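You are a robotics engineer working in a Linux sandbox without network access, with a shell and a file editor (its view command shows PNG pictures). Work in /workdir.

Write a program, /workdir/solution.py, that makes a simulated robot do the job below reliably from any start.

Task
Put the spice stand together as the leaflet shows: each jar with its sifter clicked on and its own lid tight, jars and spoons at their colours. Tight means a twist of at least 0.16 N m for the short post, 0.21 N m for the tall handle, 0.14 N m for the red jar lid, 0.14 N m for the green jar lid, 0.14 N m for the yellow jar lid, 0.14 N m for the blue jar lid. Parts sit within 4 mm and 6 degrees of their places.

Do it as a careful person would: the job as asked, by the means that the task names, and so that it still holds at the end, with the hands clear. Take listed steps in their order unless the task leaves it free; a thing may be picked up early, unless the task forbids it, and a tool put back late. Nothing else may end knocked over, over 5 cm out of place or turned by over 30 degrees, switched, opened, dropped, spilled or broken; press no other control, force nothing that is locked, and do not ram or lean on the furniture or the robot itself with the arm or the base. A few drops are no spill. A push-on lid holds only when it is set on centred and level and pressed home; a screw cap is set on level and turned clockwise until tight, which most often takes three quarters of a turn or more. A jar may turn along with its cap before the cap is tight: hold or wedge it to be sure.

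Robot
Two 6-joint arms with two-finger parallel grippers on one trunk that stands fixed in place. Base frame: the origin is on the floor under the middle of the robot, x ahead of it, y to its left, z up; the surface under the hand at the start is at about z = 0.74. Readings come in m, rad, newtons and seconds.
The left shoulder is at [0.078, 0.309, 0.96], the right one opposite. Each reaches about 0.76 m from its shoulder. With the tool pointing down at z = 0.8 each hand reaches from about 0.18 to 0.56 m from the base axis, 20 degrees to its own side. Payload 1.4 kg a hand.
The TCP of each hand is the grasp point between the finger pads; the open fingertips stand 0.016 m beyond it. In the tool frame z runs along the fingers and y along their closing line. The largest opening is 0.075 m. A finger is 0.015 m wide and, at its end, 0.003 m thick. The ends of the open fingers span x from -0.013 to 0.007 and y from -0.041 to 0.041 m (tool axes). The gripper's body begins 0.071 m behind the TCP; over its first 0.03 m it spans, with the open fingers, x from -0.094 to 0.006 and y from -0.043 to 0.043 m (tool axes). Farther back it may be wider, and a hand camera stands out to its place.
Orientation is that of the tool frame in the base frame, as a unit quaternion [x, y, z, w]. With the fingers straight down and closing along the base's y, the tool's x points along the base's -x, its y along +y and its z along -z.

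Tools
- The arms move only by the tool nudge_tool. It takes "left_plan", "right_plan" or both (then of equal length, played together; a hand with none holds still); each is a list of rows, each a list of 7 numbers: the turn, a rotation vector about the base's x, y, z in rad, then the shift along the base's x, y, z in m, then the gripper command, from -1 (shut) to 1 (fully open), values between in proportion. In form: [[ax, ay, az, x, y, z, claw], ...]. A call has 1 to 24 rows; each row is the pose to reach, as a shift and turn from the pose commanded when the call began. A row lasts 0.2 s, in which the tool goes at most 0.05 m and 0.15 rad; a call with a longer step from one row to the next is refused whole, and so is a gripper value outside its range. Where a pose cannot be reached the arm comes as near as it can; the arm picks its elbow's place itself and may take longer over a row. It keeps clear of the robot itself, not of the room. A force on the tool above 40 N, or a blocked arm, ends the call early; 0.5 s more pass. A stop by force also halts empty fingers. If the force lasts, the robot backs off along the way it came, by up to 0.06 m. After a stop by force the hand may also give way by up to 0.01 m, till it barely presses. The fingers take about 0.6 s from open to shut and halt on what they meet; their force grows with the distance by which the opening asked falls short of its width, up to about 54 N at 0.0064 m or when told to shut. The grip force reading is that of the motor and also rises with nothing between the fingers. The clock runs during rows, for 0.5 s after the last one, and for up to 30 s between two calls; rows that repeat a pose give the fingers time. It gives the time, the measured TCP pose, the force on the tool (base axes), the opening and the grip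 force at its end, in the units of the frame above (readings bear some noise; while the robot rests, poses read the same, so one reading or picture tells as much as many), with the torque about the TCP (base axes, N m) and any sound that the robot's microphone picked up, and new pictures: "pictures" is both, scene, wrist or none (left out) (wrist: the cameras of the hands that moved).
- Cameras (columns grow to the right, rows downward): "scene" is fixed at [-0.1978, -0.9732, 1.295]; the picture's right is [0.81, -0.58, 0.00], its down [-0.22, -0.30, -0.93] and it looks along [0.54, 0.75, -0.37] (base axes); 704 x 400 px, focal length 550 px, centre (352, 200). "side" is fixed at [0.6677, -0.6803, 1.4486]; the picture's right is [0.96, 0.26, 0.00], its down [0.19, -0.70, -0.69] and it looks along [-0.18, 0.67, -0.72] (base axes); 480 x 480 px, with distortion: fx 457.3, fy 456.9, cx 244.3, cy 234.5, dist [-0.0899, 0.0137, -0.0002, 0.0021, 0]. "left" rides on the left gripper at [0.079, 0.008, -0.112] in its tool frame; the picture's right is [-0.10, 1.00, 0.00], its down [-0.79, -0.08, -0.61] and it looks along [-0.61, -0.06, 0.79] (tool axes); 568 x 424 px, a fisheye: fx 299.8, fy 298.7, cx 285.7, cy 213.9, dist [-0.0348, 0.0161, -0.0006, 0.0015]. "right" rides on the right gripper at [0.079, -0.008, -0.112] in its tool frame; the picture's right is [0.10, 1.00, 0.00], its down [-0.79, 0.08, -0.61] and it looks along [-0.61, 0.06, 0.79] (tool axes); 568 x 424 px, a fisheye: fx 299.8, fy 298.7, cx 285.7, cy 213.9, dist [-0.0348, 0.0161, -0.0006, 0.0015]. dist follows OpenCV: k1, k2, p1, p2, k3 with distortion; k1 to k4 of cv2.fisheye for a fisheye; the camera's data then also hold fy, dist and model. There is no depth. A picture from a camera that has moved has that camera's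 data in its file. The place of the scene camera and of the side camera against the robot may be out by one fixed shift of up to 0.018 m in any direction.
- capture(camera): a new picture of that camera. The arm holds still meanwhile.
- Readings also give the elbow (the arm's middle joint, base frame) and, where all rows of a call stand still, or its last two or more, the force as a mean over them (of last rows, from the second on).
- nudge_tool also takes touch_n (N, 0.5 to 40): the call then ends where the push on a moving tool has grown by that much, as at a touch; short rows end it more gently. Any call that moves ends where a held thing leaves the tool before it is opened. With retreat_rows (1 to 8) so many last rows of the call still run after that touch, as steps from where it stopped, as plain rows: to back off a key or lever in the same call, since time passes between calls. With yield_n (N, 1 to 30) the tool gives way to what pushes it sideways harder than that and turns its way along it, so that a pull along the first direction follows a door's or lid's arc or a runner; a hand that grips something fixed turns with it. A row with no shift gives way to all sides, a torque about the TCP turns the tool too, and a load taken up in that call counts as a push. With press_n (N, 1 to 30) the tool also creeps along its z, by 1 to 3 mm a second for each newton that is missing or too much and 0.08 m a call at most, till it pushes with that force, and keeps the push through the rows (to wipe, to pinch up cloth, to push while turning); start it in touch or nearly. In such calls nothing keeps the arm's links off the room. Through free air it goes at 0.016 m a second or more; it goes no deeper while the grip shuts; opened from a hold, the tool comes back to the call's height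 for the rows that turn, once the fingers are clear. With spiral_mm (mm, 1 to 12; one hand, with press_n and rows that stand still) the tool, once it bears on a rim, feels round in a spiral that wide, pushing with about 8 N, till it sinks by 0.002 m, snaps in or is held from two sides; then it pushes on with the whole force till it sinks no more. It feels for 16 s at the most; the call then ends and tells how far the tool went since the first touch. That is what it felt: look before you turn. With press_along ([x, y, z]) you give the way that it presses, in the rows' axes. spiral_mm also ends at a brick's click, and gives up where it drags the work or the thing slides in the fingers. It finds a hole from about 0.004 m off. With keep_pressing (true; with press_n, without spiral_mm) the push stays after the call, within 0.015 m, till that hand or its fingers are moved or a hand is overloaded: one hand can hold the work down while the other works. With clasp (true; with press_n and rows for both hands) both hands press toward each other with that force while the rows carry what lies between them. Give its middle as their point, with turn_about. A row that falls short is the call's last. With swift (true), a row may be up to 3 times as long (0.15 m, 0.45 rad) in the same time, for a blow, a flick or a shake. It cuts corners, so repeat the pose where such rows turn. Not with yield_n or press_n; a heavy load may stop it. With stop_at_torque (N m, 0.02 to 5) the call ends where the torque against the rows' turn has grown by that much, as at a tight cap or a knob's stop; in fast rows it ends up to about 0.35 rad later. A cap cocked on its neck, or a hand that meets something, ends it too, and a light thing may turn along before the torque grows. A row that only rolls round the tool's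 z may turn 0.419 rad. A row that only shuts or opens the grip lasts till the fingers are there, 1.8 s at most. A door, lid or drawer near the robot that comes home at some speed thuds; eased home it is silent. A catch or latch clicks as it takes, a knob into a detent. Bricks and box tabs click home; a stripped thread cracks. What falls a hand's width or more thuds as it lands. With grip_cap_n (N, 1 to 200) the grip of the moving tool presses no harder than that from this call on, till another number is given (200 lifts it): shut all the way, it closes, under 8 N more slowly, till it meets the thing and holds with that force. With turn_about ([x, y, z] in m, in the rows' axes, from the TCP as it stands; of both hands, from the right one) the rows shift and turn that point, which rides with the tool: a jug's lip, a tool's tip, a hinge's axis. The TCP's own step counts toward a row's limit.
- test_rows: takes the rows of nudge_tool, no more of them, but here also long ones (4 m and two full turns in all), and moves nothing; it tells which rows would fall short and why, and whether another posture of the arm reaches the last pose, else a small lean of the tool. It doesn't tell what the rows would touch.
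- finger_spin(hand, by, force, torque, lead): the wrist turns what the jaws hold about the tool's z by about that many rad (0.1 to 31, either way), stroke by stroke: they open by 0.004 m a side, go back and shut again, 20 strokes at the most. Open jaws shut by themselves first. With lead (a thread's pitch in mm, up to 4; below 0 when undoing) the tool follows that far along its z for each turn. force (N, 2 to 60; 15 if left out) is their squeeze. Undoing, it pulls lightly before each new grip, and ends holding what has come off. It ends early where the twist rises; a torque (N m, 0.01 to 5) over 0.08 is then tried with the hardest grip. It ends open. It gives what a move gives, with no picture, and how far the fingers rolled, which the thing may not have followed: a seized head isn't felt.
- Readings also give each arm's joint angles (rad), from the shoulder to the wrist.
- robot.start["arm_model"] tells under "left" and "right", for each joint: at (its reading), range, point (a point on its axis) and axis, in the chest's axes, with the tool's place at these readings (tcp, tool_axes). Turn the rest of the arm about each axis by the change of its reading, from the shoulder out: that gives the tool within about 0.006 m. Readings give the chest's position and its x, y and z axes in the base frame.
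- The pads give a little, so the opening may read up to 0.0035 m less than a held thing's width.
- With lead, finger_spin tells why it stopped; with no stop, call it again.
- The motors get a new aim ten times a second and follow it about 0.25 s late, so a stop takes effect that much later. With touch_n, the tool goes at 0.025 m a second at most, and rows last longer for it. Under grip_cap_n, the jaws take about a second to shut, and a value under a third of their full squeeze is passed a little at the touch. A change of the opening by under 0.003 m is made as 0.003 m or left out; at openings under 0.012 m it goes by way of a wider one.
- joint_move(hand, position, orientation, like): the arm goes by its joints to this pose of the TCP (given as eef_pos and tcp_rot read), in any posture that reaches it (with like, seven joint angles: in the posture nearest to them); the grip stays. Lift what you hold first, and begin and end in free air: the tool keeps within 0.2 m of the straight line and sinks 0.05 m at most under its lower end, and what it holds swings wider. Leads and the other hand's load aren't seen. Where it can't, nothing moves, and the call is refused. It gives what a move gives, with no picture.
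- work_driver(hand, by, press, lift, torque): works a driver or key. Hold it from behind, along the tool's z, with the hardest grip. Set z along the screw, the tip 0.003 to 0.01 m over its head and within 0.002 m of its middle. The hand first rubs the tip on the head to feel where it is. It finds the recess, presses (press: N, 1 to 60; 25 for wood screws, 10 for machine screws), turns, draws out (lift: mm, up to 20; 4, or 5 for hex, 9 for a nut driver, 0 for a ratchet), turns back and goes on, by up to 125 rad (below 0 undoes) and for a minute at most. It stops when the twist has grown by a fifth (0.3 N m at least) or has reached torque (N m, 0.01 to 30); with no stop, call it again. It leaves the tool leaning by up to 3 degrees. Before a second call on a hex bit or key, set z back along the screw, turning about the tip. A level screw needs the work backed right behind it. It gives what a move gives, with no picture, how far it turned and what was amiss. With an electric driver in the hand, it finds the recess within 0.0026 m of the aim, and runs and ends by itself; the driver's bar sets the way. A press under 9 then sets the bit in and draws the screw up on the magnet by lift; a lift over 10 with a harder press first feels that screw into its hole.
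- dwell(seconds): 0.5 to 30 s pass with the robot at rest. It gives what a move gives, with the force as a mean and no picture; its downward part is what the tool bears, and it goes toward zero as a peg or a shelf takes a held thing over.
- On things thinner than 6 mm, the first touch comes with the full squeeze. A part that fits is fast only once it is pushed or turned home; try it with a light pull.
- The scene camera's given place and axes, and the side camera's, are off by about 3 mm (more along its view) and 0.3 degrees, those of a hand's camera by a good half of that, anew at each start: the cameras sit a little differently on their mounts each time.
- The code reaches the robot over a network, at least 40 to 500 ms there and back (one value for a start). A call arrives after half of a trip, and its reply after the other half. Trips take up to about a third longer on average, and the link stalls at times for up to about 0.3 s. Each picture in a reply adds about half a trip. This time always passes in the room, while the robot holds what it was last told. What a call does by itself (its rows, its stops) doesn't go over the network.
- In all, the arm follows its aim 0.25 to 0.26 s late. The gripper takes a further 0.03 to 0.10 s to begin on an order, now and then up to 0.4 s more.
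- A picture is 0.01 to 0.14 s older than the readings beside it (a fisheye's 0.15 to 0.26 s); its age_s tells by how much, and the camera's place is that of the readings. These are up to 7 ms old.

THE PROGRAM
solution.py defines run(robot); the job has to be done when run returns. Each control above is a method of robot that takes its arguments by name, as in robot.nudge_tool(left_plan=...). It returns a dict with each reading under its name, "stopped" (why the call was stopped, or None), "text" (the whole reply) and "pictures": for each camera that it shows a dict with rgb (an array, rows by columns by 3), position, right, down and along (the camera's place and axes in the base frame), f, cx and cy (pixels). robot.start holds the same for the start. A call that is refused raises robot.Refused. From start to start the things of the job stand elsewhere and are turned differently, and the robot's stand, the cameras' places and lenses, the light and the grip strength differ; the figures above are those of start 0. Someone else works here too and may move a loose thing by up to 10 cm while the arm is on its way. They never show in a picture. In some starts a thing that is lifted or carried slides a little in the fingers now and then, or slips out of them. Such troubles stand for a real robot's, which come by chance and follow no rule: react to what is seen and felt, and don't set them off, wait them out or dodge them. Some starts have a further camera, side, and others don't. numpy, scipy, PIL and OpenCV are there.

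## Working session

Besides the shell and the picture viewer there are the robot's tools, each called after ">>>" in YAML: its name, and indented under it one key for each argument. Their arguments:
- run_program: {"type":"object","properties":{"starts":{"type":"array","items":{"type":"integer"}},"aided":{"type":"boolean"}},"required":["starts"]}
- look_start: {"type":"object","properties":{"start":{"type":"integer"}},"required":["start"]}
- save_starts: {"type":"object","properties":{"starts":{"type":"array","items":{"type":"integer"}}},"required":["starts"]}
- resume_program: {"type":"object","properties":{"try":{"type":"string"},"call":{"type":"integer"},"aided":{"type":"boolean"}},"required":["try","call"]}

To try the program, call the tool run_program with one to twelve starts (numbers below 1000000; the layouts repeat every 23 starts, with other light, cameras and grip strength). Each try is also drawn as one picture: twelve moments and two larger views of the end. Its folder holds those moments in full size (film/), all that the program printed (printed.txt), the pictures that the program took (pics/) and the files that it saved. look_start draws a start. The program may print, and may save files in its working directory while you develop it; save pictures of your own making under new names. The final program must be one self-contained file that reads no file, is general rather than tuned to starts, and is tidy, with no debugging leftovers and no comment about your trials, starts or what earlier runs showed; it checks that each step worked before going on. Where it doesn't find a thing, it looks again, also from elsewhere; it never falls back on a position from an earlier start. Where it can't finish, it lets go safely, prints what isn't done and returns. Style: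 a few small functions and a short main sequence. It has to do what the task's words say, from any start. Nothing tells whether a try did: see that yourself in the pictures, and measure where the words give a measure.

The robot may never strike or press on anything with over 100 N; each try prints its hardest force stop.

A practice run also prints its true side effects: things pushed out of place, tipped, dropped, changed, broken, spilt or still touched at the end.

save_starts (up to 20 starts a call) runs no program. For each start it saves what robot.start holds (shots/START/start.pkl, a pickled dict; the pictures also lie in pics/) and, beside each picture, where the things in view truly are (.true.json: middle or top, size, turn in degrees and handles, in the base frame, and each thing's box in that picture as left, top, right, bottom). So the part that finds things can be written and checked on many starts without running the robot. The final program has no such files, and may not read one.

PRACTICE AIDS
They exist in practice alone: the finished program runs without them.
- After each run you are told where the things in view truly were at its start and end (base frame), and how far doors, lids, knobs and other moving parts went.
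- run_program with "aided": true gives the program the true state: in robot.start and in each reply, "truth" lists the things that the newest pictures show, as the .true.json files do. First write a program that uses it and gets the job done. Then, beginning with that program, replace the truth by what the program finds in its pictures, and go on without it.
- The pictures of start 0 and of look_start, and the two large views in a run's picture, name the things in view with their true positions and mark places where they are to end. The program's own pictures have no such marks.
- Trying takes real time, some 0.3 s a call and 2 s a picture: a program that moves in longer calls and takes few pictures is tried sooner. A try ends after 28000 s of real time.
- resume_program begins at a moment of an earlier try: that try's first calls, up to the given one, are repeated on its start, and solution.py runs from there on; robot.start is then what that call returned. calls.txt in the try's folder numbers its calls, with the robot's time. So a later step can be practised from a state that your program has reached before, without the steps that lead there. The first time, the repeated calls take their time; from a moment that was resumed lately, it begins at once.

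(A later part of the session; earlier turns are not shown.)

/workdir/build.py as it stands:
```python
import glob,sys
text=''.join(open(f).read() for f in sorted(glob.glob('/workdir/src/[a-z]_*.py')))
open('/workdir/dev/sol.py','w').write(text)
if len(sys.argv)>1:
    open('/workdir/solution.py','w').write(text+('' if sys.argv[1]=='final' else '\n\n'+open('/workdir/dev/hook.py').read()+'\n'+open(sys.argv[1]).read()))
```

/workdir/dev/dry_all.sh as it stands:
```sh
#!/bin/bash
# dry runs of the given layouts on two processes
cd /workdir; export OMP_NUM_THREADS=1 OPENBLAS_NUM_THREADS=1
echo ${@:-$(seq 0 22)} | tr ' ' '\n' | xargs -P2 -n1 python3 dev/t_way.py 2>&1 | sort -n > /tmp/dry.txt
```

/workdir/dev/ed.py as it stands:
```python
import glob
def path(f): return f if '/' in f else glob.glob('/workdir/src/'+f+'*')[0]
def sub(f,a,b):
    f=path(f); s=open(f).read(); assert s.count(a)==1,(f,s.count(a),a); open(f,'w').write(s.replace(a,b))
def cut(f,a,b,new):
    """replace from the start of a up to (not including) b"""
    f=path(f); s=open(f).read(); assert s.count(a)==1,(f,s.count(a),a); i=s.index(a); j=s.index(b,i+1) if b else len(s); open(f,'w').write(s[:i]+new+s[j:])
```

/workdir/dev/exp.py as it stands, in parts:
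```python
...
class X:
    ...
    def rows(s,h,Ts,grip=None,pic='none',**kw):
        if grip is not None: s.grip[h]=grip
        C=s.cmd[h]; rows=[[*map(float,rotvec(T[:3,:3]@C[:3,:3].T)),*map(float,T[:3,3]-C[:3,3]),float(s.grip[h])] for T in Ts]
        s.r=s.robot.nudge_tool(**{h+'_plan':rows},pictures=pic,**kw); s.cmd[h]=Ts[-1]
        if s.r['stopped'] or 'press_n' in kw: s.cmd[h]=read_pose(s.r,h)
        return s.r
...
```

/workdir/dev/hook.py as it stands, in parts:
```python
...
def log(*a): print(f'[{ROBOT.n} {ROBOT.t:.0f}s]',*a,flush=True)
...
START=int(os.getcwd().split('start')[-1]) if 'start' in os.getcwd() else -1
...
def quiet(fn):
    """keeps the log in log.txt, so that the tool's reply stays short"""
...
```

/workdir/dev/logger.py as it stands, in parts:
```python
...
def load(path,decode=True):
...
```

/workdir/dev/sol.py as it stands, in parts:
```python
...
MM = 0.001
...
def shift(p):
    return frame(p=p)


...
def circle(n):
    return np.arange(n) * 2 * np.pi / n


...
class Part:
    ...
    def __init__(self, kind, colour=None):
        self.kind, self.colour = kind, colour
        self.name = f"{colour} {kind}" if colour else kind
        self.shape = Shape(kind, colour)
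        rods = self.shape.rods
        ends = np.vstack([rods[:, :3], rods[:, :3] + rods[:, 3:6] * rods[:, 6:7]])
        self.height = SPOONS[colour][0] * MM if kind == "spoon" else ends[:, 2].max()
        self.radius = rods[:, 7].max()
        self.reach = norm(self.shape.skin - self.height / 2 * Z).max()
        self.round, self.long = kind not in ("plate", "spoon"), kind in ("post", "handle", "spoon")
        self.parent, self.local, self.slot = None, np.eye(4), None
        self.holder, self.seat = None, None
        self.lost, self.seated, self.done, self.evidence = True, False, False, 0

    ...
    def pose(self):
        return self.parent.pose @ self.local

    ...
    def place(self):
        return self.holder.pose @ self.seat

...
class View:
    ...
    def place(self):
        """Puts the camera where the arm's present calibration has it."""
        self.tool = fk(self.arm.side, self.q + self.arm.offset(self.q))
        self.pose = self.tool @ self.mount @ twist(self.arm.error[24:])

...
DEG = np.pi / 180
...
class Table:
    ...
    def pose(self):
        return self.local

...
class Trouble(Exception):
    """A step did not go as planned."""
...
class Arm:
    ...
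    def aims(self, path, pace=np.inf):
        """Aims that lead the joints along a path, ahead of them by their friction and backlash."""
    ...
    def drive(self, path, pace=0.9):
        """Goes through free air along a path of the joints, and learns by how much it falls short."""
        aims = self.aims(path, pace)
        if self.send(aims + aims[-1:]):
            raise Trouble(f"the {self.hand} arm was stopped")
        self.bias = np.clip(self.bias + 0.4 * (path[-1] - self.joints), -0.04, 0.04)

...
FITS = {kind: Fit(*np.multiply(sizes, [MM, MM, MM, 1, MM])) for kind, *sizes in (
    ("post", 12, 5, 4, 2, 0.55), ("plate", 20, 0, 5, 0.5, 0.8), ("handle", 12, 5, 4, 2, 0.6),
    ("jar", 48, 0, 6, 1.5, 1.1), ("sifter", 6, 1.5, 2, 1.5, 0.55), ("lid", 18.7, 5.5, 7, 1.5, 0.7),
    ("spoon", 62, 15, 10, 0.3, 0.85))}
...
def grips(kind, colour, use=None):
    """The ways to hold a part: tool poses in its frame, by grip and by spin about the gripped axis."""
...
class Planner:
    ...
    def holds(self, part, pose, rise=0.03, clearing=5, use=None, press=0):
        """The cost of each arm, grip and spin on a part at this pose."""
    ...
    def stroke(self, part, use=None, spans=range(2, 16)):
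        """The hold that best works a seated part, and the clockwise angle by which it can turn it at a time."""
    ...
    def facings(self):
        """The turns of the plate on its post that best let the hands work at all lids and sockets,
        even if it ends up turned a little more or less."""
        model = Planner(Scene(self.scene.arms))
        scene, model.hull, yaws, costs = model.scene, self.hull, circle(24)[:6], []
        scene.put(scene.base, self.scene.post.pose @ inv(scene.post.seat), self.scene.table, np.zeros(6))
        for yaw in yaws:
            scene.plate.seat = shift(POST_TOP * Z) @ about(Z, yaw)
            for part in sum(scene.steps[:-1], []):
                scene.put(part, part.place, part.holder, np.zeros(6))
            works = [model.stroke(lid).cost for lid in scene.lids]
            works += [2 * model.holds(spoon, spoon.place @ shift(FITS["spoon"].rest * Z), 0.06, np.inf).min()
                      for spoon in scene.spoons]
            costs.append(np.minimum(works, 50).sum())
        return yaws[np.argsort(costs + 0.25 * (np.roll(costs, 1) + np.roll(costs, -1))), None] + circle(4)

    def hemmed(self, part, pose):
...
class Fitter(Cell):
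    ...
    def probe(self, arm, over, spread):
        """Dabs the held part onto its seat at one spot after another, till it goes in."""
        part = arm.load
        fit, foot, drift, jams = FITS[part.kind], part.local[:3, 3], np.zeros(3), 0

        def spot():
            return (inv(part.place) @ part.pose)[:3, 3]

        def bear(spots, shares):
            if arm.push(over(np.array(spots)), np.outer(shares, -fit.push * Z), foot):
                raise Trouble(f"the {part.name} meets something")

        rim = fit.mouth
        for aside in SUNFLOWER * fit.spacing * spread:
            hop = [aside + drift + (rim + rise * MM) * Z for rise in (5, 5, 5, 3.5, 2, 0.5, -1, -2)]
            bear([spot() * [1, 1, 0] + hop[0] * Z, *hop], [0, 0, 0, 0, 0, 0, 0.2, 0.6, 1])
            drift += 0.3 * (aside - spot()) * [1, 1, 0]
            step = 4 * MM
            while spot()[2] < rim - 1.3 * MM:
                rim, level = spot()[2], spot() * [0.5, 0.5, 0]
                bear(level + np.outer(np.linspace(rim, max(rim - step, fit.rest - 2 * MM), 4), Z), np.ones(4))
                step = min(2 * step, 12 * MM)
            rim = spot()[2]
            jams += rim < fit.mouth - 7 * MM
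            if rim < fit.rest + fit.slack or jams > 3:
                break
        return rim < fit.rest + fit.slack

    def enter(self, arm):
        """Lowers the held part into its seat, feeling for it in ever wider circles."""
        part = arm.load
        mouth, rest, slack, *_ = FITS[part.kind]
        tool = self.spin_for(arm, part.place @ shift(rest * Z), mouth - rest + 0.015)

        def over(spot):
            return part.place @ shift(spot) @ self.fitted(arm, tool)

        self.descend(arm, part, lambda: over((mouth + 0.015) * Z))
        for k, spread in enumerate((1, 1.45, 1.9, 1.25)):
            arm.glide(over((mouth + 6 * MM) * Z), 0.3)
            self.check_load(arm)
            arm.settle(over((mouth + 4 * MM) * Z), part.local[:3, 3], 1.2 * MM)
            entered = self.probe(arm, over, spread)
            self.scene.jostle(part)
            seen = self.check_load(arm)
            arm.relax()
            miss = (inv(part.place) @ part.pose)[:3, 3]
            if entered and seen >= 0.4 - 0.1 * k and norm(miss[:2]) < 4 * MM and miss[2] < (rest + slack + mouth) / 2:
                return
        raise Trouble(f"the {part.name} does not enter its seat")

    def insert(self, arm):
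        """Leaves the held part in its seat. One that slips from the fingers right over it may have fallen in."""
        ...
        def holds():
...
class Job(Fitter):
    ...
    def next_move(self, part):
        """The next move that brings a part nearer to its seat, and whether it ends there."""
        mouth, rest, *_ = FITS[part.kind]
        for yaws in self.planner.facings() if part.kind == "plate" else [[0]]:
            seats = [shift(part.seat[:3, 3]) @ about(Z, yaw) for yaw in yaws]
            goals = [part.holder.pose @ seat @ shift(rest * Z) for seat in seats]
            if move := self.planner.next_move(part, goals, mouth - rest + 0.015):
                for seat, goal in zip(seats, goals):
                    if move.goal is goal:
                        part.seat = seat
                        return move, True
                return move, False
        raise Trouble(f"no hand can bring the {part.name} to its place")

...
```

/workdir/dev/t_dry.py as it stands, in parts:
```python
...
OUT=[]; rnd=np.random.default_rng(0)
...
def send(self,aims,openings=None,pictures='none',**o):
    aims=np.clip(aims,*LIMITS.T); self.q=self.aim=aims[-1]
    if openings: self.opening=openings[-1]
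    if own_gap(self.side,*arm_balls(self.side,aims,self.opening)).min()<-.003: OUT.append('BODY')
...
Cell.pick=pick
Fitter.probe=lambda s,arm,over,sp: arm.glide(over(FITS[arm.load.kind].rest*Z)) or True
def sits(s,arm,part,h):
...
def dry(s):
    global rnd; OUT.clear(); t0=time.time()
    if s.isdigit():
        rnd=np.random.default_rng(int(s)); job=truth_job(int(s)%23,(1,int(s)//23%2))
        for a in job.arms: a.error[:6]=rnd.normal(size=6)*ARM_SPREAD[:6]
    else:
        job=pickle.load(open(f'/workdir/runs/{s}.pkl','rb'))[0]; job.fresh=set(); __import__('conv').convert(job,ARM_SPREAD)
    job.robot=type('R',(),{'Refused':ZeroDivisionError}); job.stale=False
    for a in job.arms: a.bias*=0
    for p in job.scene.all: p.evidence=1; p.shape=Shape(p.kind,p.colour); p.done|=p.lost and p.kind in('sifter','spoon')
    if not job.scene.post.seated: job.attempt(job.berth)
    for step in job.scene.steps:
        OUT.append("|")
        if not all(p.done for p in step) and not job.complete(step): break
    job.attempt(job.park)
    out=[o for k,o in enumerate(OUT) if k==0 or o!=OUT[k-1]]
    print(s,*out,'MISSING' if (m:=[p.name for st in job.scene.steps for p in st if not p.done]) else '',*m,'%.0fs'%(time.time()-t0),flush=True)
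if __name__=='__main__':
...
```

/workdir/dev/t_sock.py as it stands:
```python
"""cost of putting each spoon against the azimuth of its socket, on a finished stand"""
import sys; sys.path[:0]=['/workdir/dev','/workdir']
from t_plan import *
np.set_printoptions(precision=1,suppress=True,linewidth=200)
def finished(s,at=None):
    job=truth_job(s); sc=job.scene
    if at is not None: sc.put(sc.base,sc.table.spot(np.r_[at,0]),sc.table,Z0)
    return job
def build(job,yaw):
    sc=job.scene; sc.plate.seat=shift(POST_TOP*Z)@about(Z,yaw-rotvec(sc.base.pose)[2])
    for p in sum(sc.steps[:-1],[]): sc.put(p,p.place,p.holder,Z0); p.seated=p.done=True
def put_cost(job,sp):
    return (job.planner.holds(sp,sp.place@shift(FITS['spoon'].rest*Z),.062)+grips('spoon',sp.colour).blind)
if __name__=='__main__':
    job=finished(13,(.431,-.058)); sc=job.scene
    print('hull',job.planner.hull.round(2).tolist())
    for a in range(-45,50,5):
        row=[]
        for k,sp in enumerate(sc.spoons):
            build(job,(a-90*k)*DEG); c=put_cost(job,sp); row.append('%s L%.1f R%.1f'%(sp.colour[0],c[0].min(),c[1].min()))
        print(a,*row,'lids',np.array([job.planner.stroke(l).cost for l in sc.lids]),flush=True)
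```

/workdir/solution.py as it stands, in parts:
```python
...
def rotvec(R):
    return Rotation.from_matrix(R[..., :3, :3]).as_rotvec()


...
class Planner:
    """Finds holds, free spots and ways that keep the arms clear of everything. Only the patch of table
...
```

View /workdir/pics/ends.jpg

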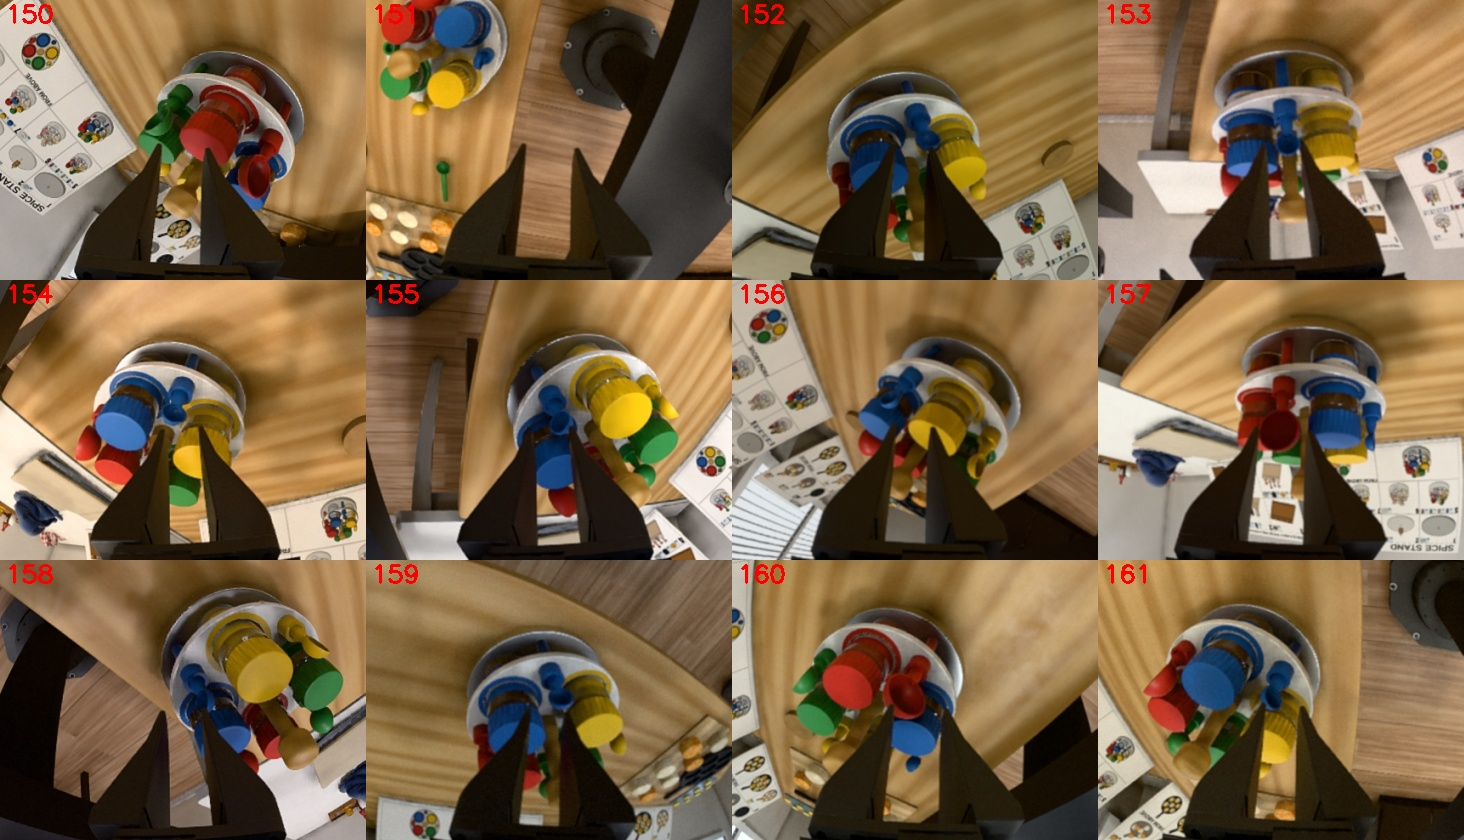

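```bash
cd /workdir; grep -n "FITS" src/*.py; cat > /tmp/e.py <<'EOF'
import sys; sys.path.insert(0,'/workdir/dev')
from ed import *
sub('b_',"self.holder, self.seat = None, None","self.holder, self.seat, self.fit = None, None, None")
sub('e_','''        if self.send(aims + aims[-1:]):
            raise Trouble(f"the {self.hand} arm was stopped")''','''        if reason := self.send(aims + aims[-1:]):
            raise Trouble(f"the {self.hand} arm did not arrive: {reason}")''')
sub('f_','''        even if it ends up turned a little more or less."""''','''        even if the stand turns along clockwise as the handle gets tight."""''')
sub('f_','''        return yaws[np.argsort(costs + 0.25 * (np.roll(costs, 1) + np.roll(costs, -1))), None] + circle(4)
''','''        costs = sum(weight * np.roll(costs, step) for step, weight in enumerate((0.2, 1, 0.4, 0.15), -1))
        return yaws[np.argsort(costs), None] + circle(4)

    def fit(self, part):
        """How a part goes into its seat. Where no hand can follow a spoon down between the jars,
        it is let go as soon as its socket guides it."""
        fit = FITS[part.kind]
        if part.kind != "spoon":
            return fit
        cost = self.holds(part, part.place @ shift(fit.rest * Z), 0.06).min()
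        return fit if cost < 3.3 else fit._replace(rest=38 * MM, slack=6 * MM)
''')
sub('h_',"fit, foot, drift, jams = FITS[part.kind], part.local","fit, foot, drift, jams = part.fit, part.local")
sub('h_','''        mouth, rest, slack, *_ = FITS[part.kind]
        tool =''','''        mouth, rest, slack, *_ = part.fit
        tool =''')
sub('h_','''        mouth, rest, slack, *_ = FITS[part.kind]
        for hand''','''        mouth, rest, slack, *_ = part.fit
        for hand''')
sub('h_','''        mouth, rest, *_ = FITS[part.kind]
        for yaws''','''        mouth, rest, *_ = part.fit = self.planner.fit(part)
        for yaws''')
sub('/workdir/dev/t_dry.py',"over(FITS[arm.load.kind].rest*Z)","over(arm.load.fit.rest*Z)")
EOF
python3 /tmp/e.py; python3 build.py
cat > /tmp/t1.py <<'EOF'
import sys; sys.path[:0]=['/workdir/dev','/workdir']
from t_sock import *
for at in ((.431,-.058),(.36,-.1),(.47,-.09),(.35,.01),(.43,.07)):
  job=finished(13,at); sc=job.scene; sp=sc.spoons[3]; print(at); g=grips('spoon',sp.colour)
  for rest in (15,38):
    row=[]
    for a in range(-180,180,15):
        build(job,(a+90)*DEG); c=job.planner.holds(sp,sp.place@shift(rest*MM*Z),.06); t=c+g.blind; k,gr,s=np.unravel_index(t.argmin(),t.shape); T=g.tools[gr,s]
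        row.append('%.1f%s%.0f'%(c.min(),'LR'[k],np.degrees(np.arccos(-T[2,2]))*np.sign(T[2,0])))
    print(rest,*row)
print(g.blind.ravel(),[ '%.0f'%(np.degrees(np.arccos(-T[2,2]))*np.sign(T[2,0])) for T in g.tools[:,0]])
EOF
python3 /tmp/t1.py
```

```text
src/f_plan.py:24:FITS = {kind: Fit(*np.multiply(sizes, [MM, MM, MM, 1, MM])) for kind, *sizes in (
src/f_plan.py:235:            works += [2 * model.holds(spoon, spoon.place @ shift(FITS["spoon"].rest * Z), 0.06, np.inf).min()
src/h_job.py:17:        fit, foot, drift, jams = FITS[part.kind], part.local[:3, 3], np.zeros(3), 0
src/h_job.py:45:        mouth, rest, slack, *_ = FITS[part.kind]
src/h_job.py:68:        mouth, rest, slack, *_ = FITS[part.kind]
src/h_job.py:141:        length = FITS[part.kind].rest / thread.pitch * 2 * np.pi
src/h_job.py:243:        mouth, rest, *_ = FITS[part.kind]
(0.431, -0.058)
15 1.3L48 1.3R-69 1.5R-69 1.3R-69 1.3R-69 1.3R-69 1.3R-69 1.3R-69 1.3R-69 1.3R-69 1.4R-69 2.3R48 infL90 1.7L-69 1.4L-76 1.3L-69 1.3L-69 1.3L-69 1.3L-69 1.3L-69 1.3L-69 1.3L-69 1.3L-69 1.3L-69
38 1.4L-69 1.4L-69 1.5R-69 1.4R-69 1.4R-69 1.4R-69 1.4R-69 1.4R-69 1.4R-69 1.4R-69 1.5R-69 2.3R-69 2.3R-69 2.0L-69 1.6L-69 1.4L-69 1.4L-76 1.4L-76 1.4L-76 1.4L-76 1.4L-76 1.4L-76 1.4L-69 1.4L-69
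(0.36, -0.1)
15 infL90 infL90 1.5R48 1.3R48 1.3R48 1.3R48 1.3R48 1.3R48 1.3R62 1.3R62 1.3R-69 1.5R48 2.6L48 1.7L-69 1.5L-69 1.5L-69 1.3L-69 1.3L-69 1.3L-69 1.3L-69 1.4L-69 1.7L-69 infL90 infL90
38 2.0L-69 2.3L-69 1.5L-69 1.4R-69 1.4R-69 1.4R-69 1.4R-69 1.4R-69 1.4R-69 1.4R-69 1.5R-69 1.6L-69 2.3L-69 1.9L-69 1.9L-69 1.9L-76 1.6L-76 1.4L-76 1.4L-76 1.4L-76 1.5L-76 1.9L-69 1.9L-69 1.9L-69
(0.47, -0.09)
15 1.3L-69 1.3R-69 1.4R-69 1.3R-69 1.3R-69 1.3R62 1.3R-69 1.3R-69 1.3R-69 1.3R-69 1.4R-69 infL90 infL90 infL90 1.7L-76 1.5L-69 1.5L-69 1.3L-69 1.3L-69 1.3L-69 1.3L-69 1.3L-69 1.3L-69 1.3L-76
38 1.4L-69 1.4L-69 1.5L-69 1.4R-69 1.4R-69 1.4R-69 1.4R-69 1.4R-69 1.4R-69 1.4R-69 1.5R-69 2.3R-69 2.3R-69 2.3L-69 1.9L-69 1.9L-76 1.9L-76 1.6L-76 1.4L-76 1.4L-76 1.4L-76 1.4L-76 1.4L-76 1.4L-69
(0.35, 0.01)
15 infL90 infL90 infL90 1.4R-69 1.3R-69 1.3R-69 1.3R-69 1.3R-69 1.3R-69 1.3R-69 1.3R-69 1.4R-69 2.2R48 1.4L-69 1.3L-69 1.3L-69 1.3L-69 1.3L-69 1.3L-69 1.3L-69 1.3L48 1.5L-69 infL90 infL90
38 2.4L-69 2.3R-69 1.9R-69 1.5R-69 1.4R-69 1.4R-69 1.4R-69 1.4R-69 1.4R-76 1.4R-69 1.4R-69 1.5R-69 2.3L-69 1.5L-69 1.4L-69 1.4L-69 1.4L-69 1.4L-69 1.4L-69 1.4L-69 1.4L-69 1.5L-69 1.9L-69 2.3L-69
(0.43, 0.07)
15 1.3L48 1.3R-76 1.3R-69 1.3R-69 1.3R-69 1.3R-69 1.3R-69 1.3R-69 1.3R-69 1.3R-69 1.4R-69 1.7R-69 infL90 2.5L48 1.4L-69 1.3L-69 1.3L62 1.3L62 1.3L62 1.3L62 1.3L62 1.3L62 1.4L-69 1.3L48
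38 1.4R-69 1.4R-69 1.4R-76 1.4R-76 1.4R-76 1.4R-76 1.4R-76 1.4R-76 1.4R-76 1.4R-76 1.6R-69 2.0R-69 2.3L-69 2.3L-69 1.5L-69 1.4L-69 1.4L-69 1.4L-69 1.4L-69 1.4L-69 1.4L-69 1.4L-69 1.5L-69 1.4R-69
[2.2 2.2 2.2 2.2 2.2 2.2 1.7 2.2 2.2 1.7 2.2 1.7 2.2 2.2 2.2 2.2 2.2 2.2 0.  0.  0.  0.  0.  0. ] ['90', '90', '90', '76', '76', '76', '69', '69', '69', '62', '62', '62', '55', '55', '55', '48', '48', '48', '-69', '-76', '-76', '-90', '-90', '-90']
```

```bash
cd /workdir; cat > dev/t_worst.py <<'EOF'
"""dry runs with a socket straight ahead"""
import sys; sys.path[:0]=['/workdir/dev','/workdir']
from t_dry import *
import t_dry
Planner.facings=lambda s:[circle(4)-rotvec(s.scene.post.pose)[2]]
_fit=Planner.fit
def fit(s,p):
    f=_fit(s,p)
    if f.rest>.03: OUT.append('HIGH')
    return f
Planner.fit=fit
for s in sys.argv[1:]: dry(s)
EOF
export OMP_NUM_THREADS=1 OPENBLAS_NUM_THREADS=1; time (echo 13 22 16 9 11 18 | tr ' ' '\n' | xargs -P2 -n1 python3 dev/t_worst.py | awk -F'|' '{print substr($1,1,3) "|" $7 "|" $8}')
```

```text
22 ||
13 ||
16 ||
9 r||
18 ||
11 ||
real	3m21.281s
user	6m22.730s
sys	0m8.410s
```

```bash
cd /workdir; export OMP_NUM_THREADS=1 OPENBLAS_NUM_THREADS=1; time (echo 13 22 16 9 11 18 17 3 | tr ' ' '\n' | xargs -P2 -n1 python3 dev/t_worst.py > /tmp/worst.txt); awk -F'|' '{print substr($1,1,3) "|" $(NF-1) "|" $NF}' /tmp/worst.txt; grep -c '!!' /tmp/worst.txt
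```

```text
22 | (r90/30) (r105/0) (r120/0) (r75/0) | {r-0 of -0 w12 t14} HIGH {r120 of 120 w14 t14} HIGH {r-120 of -120 w10 t0} {r-15 of -15 w18 t14}  40s
13 | (r75/10) (r90/30) (r75/0) (r90/10) | {r30 of 30 w12 t14} {r-15 of -15 w18 t14} l:green spoon h58 t-90 p3>ly {r45 of 45 w14 t14} HIGH {r-47 of -105 w10 t28} {l-58 of -58 w10 t28}  72s
16 | (l90/0) (r75/10) (l75/0) (l90/10) | {l-15 of -15 w12 t14} l:green spoon h58 t-90 p15 i15>ly {r60 of 60 w14 t14} {r-45 of -45 w18 t14} HIGH {r105 of 105 w10 t14}  59s
9 r| (r75/0) (r90/30) (r75/10) (r90/10) | {r-45 of -45 w18 t14} HIGH l:blue spoon h58 t-90 p0>ly HIGH {r-65 of -120 w10 t28} {r-55 of -55 w19 t14} {r60 of 60 w14 t14} {r15 of 15 w12 t14}  62s
18 | (r60/10) (l90/30) (r90/30) (r60/20) | {r-15 of -15 w12 t14} HIGH {r-60 of -120 w14 t28} {r-60 of -60 w29 t28} {r-0 of -0 w18 t14} {r60 of 60 w10 t14}  52s
11 | (l90/30) (l90/10) (l75/0) (l90/10) | {l-60 of -60 w12 t14} HIGH l:green spoon h58 t-90 p3>ly HIGH {r64 of 75 w14 t28} {r11 of 11 w14 t42} {r60 of 60 w10 t14} {r-15 of -15 w18 t14}  109s
17 | (r90/30) (r90/0) (r90/10) (r75/0) | {r-0 of -0 w14 t14} {r60 of 60 w18 t14} HIGH {r-76 of -120 w12 t14} {r-44 of -44 w12 t14} {l-15 of -15 w10 t14}  35s
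3 r| (r90/10) (r90/0) (r60/30) (r75/10) | {r60 of 60 w18 t14} HIGH {r-65 of -120 w12 t28} {l-55 of -55 w12 t28} {r-0 of -0 w14 t14} {l-15 of -15 w10 t14}  46s
0
real	4m15.315s
user	7m42.208s
sys	0m10.230s
```

```bash
cd /workdir; python3 - <<'EOF'
import sys; sys.path.insert(0,'/workdir/dev')
from ed import *
sub('/workdir/dev/t_dry.py',"'%.0fs'%(time.time()-t0),flush=True)","'plate %.0f'%(np.degrees(np.angle(complex(*job.scene.plate.pose[:2,0])))%90),'%.0fs'%(time.time()-t0),flush=True)")
EOF
awk 'length>120' src/*.py; dev/dry_all.sh
```

```text
Still running in the background as job /tmp/bash_jobs.1000/2d68e29b512f (pid 7680).
```

```bash
cd /workdir; wc -l /tmp/dry.txt; grep -c "MISSING" /tmp/dry.txt; grep -o '^[0-9]* \|!![a-z ]*\|BODY([^)]*)\|plate [0-9]* [0-9]*s\|[lr]:plate[^|]*' /tmp/dry.txt | tr '\n' ' '; echo; awk -F'|' '{print substr($1,1,2) $(NF-1)}' /tmp/dry.txt
```

```text
23 /tmp/dry.txt
0
0  !!post cannot be put there as it is held  plate 40 55s 1  plate 48 53s 2  plate 40 53s 3  plate 36 36s 4  plate 57 81s 5  plate 42 52s 6  plate 37 51s 7  plate 44 72s 8  plate 45 35s 9  plate 51 46s 10  plate 39 42s 11  plate 52 74s 12  plate 53 64s 13  plate 51 51s 14  plate 54 59s 15  plate 56 66s 16  plate 54 53s 17  plate 35 41s 18  plate 41 41s 19  plate 39 78s 20  plate 37 61s 21  plate 49 58s 22  plate 51 39s 
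0  (r90/10) (r90/30) (r75/30) (r90/10) 
1  (r90/10) (r90/30) (r60/0) 
2  (r60/0) (r90/10) ~4/1.5s (r90/30) 
3  (r90/10) ~4/0.2s (r60/10) (r75/40) 
4  (l90/10) ~3/0.1s (l45/0) r:green lid h12 t-48 p48>up (l75/30) 
5  (r90/10) r:green lid h12 t-48 p48>up (r90/10) (r75/30) (r60/10) 
6  (r90/10) ~3/0.5s (r60/10) (r75/40) (r90/10) 
7  (l90/10) ~3/0.3s (l60/0) ~4/0.1s (l90/30) 
8  (r60/20) (r60/10) (r90/30) (r60/0) 
9  (r90/30) (r60/0) (r90/10) 
10 (r90/10) (l75/30) (r75/30) (r90/10) 
11 (l90/10) (l90/30) (l75/30) (l90/10) 
12 (l45/0) (l75/40) (l90/10) r:red lid h12 t-48 p48>up (l90/10) 
13 (r90/10) (r60/0) (r45/10) (r90/10) 
14 (r90/10) (r90/30) (r60/0) 
15 (l75/30) (l45/0) (l90/10) 
16 (l90/10) (r90/10) (l30/10) (l90/10) 
17 ~4/0.2s (r45/10) (r60/10) (r90/10) (r120/0) 
18 (r60/20) (r90/40) (r60/0) (l75/40) 
19 (r90/10) ~3/0.1s (r60/10) (r75/30) 
20 (r75/30) (r90/10) ~3/0.0s (r60/10) (r90/10) 
21 (r90/10) (l60/30) (r60/0) 
22 (r90/10) (r120/0) (r105/0) (r90/30) 
```

```bash
cd /workdir; cat > /tmp/t2.py <<'EOF'
import sys; sys.path[:0]=['/workdir/dev','/workdir']
from t_sock import *
s,x,y=eval(sys.argv[1])
job=finished(s,(x,y)); sc=job.scene; P=job.planner; rows={k:[] for k in('jar','sifter','press','lid','stroke')}
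for a in range(0,90,6):
    build(job,a*DEG)
    rows['stroke'].append(max(P.stroke(l).cost for l in sc.lids))
    put=lambda p:(P.holds(p,p.place@shift(FITS[p.kind].rest*Z),FITS[p.kind].mouth-FITS[p.kind].rest+.015)+grips(p.kind,p.colour).blind).min()
    rows['lid'].append(max(map(put,sc.lids)))
    for l in sc.lids: l.lost=True
    rows['press'].append(max(P.stroke(l,'press',[0]).cost for l in sc.sifters)); rows['sifter'].append(max(map(put,sc.sifters)))
    for l in sc.sifters: l.lost=True
    rows['jar'].append(max(map(put,sc.jars)))
print(sys.argv[1],*['\n %6s %s'%(k,np.array(v)) for k,v in rows.items() if k=='stroke' or max(v)>5])
EOF
export OMP_NUM_THREADS=1 OPENBLAS_NUM_THREADS=1; time (echo 0,.45,-.07 3,.42,-.04 4,.42,.03 9,.47,-.09 16,.35,.01 17,.38,-.08 22,.36,-.1 11,.44,.07 18,.46,-.11 7,.41,.02 10,.43,-.02 13,.43,-.06 | tr ' ' '\n' | xargs -P2 -n1 python3 /tmp/t2.py)
```

```text
0,.45,-.07 
  press [22.5 22.5 22.5 22.5 22.5 22.5 22.5 22.5 22.5 22.5 22.5 22.5 22.5 22.5 22.5] 
 stroke [7.7 7.7 7.7 7.5 7.7 7.7 7.7 7.7 7.7 7.7 7.7 7.7 7.7 7.7 7.7]
3,.42,-.04 
  press [22.5 22.5 22.5 22.5 22.4 22.4 22.5 22.5 22.5 22.5 22.5 22.5 22.5 22.5 22.5] 
 stroke [ 7.7  7.7  7.7  7.7  7.5  8.3  8.8  8.   9.2  9.  11.8 11.8  9.3  9.3  7.7]
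9,.47,-.09 
  press [22.5 22.5 22.5 22.5 22.5 22.5 22.5 22.5 22.5 22.5 22.5 22.5 22.5 22.5 22.5] 
 stroke [7.5 7.7 7.7 7.7 7.8 7.8 8.4 7.7 7.7 7.7 7.7 7.7 7.7 7.7 7.7]
4,.42,.03 
  press [22.5 22.5 22.5 22.5 22.5 22.5 22.5 22.5 22.5 22.5 22.5 22.4 22.4 22.5 22.5] 
 stroke [ 7.7  9.3  9.3 11.8 11.8  9.2  9.   9.1  8.1  8.7  8.4  7.4  7.7  7.7  7.7]
16,.35,.01 
  press [22. 22. 22. 22. 22. 22. 22. 22. 22. 22. 22. 22. 22. 22. 22.] 
 stroke [ 6.4  6.7  7.2  8.2  8.5  9.2 11.6 11.8 12.2 11.8  9.4  8.7  8.2  7.3  6.7]
17,.38,-.08 
  press [22. 22. 22. 22. 22. 22. 22. 22. 22. 22. 22. 22. 22. 22. 22.] 
 stroke [ 7.7  7.7  7.7  7.7  7.7  8.1  8.8 11.4 11.8  9.3  9.3  7.7  7.7  7.7  7.7]
11,.44,.07 
  press [22.5 22.5 22.5 22.5 22.5 22.5 22.5 22.5 22.5 22.5 22.5 22.5 22.5 22.5 22.5] 
 stroke [ 7.7  7.7  7.7  7.9  9.3 11.8  9.6  8.9  8.4  7.7  7.7  7.7  7.4  7.7  7.7]
22,.36,-.1 
  press [21.9 21.8 21.9 21.8 21.8 21.8 21.8 21.8 21.8 21.9 21.8 21.9 21.9 21.9 21.9] 
 stroke [ 7.7  7.7  7.7  8.1  8.9 11.4 11.8  9.3  9.3  7.7  7.7  7.7  7.7  7.9  7.7]
18,.46,-.11 
  press [22.5 22.5 22.5 22.5 22.4 22.5 22.5 22.5 22.5 22.5 22.5 22.5 22.5 22.5 22.5] 
 stroke [7.7 7.7 7.4 7.7 7.7 7.7 7.7 7.7 7.7 7.7 7.7 7.7 7.7 7.7 7.7]
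7,.41,.02 
  press [22.4 22.5 22.5 22.5 22.5 22.5 22.5 22.5 22.5 22.5 22.4 22.3 22.2 22.1 22.3] 
 stroke [7.7 9.2 9.2 9.2 9.  7.5 8.9 8.8 8.2 8.5 8.4 7.7 7.7 7.7 7.7]
10,.43,-.02 
  press [22.5 22.5 22.5 22.5 22.5 22.5 22.5 22.5 22.5 22.5 22.5 22.5 22.5 22.5 22.5] 
 stroke [ 7.7  7.7  7.7  7.7  8.3  8.7  8.7  9.2  9.1  9.3 10.   9.9 11.8  9.3  7.9]
13,.43,-.06 
  press [22.5 22.5 22.5 22.5 22.5 22.4 22.4 22.5 22.5 22.5 22.5 22.5 22.5 22.5 22.5] 
 stroke [ 7.7  7.7  7.7  7.7  7.7  8.4  8.   9.3  9.   9.4 10.2  9.3  9.3  7.7  7.7]
real	7m15.304s
user	13m24.806s
sys	0m29.685s
```

```bash
cd /workdir; cat runs/04[1-9]_*/log.txt runs/053_*/log.txt | grep "STROKE.*lid" | sed 's/.*span/span/; s/ cost.*//' | sort | uniq -c | sort -k3n | head -30
```

```text
      1 span 30 tilt 20
      2 span 45 tilt 30
      3 span 45 tilt 10
      4 span 45 tilt 0
      4 span 45 tilt 20
      7 span 60 tilt 30
     11 span 60 tilt 10
     22 span 60 tilt 0
     24 span 60 tilt 20
      2 span 75 tilt 0
      6 span 75 tilt 40
     34 span 75 tilt 30
     38 span 75 tilt 10
      4 span 90 tilt 40
      6 span 90 tilt 30
     11 span 90 tilt 10
      2 span 105 tilt 0
      4 span 120 tilt 0
```

```bash
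cd /workdir; cp -r src src_060; cat > solution.py <<'EOF'
import sys; sys.path.insert(0,'/workdir/dev')
from hook import *
import hook
hook.LIMIT=2.7*3600
if START in (164,170,172,174,177,183):
    Planner.facings=lambda s:[circle(4)+4*DEG-rotvec(s.scene.post.pose)[2]]
_fit=Planner.fit
def fit(s,p):
    f=_fit(s,p)
    if f.rest>.03: log('HIGH',p.name)
    return f
Planner.fit=fit
run=quiet(whole)
EOF
python3 -c "import solution"; df -h /workdir | tail -1
```

```text
/dev/vda        252G  8.4G   73G  11% /
```

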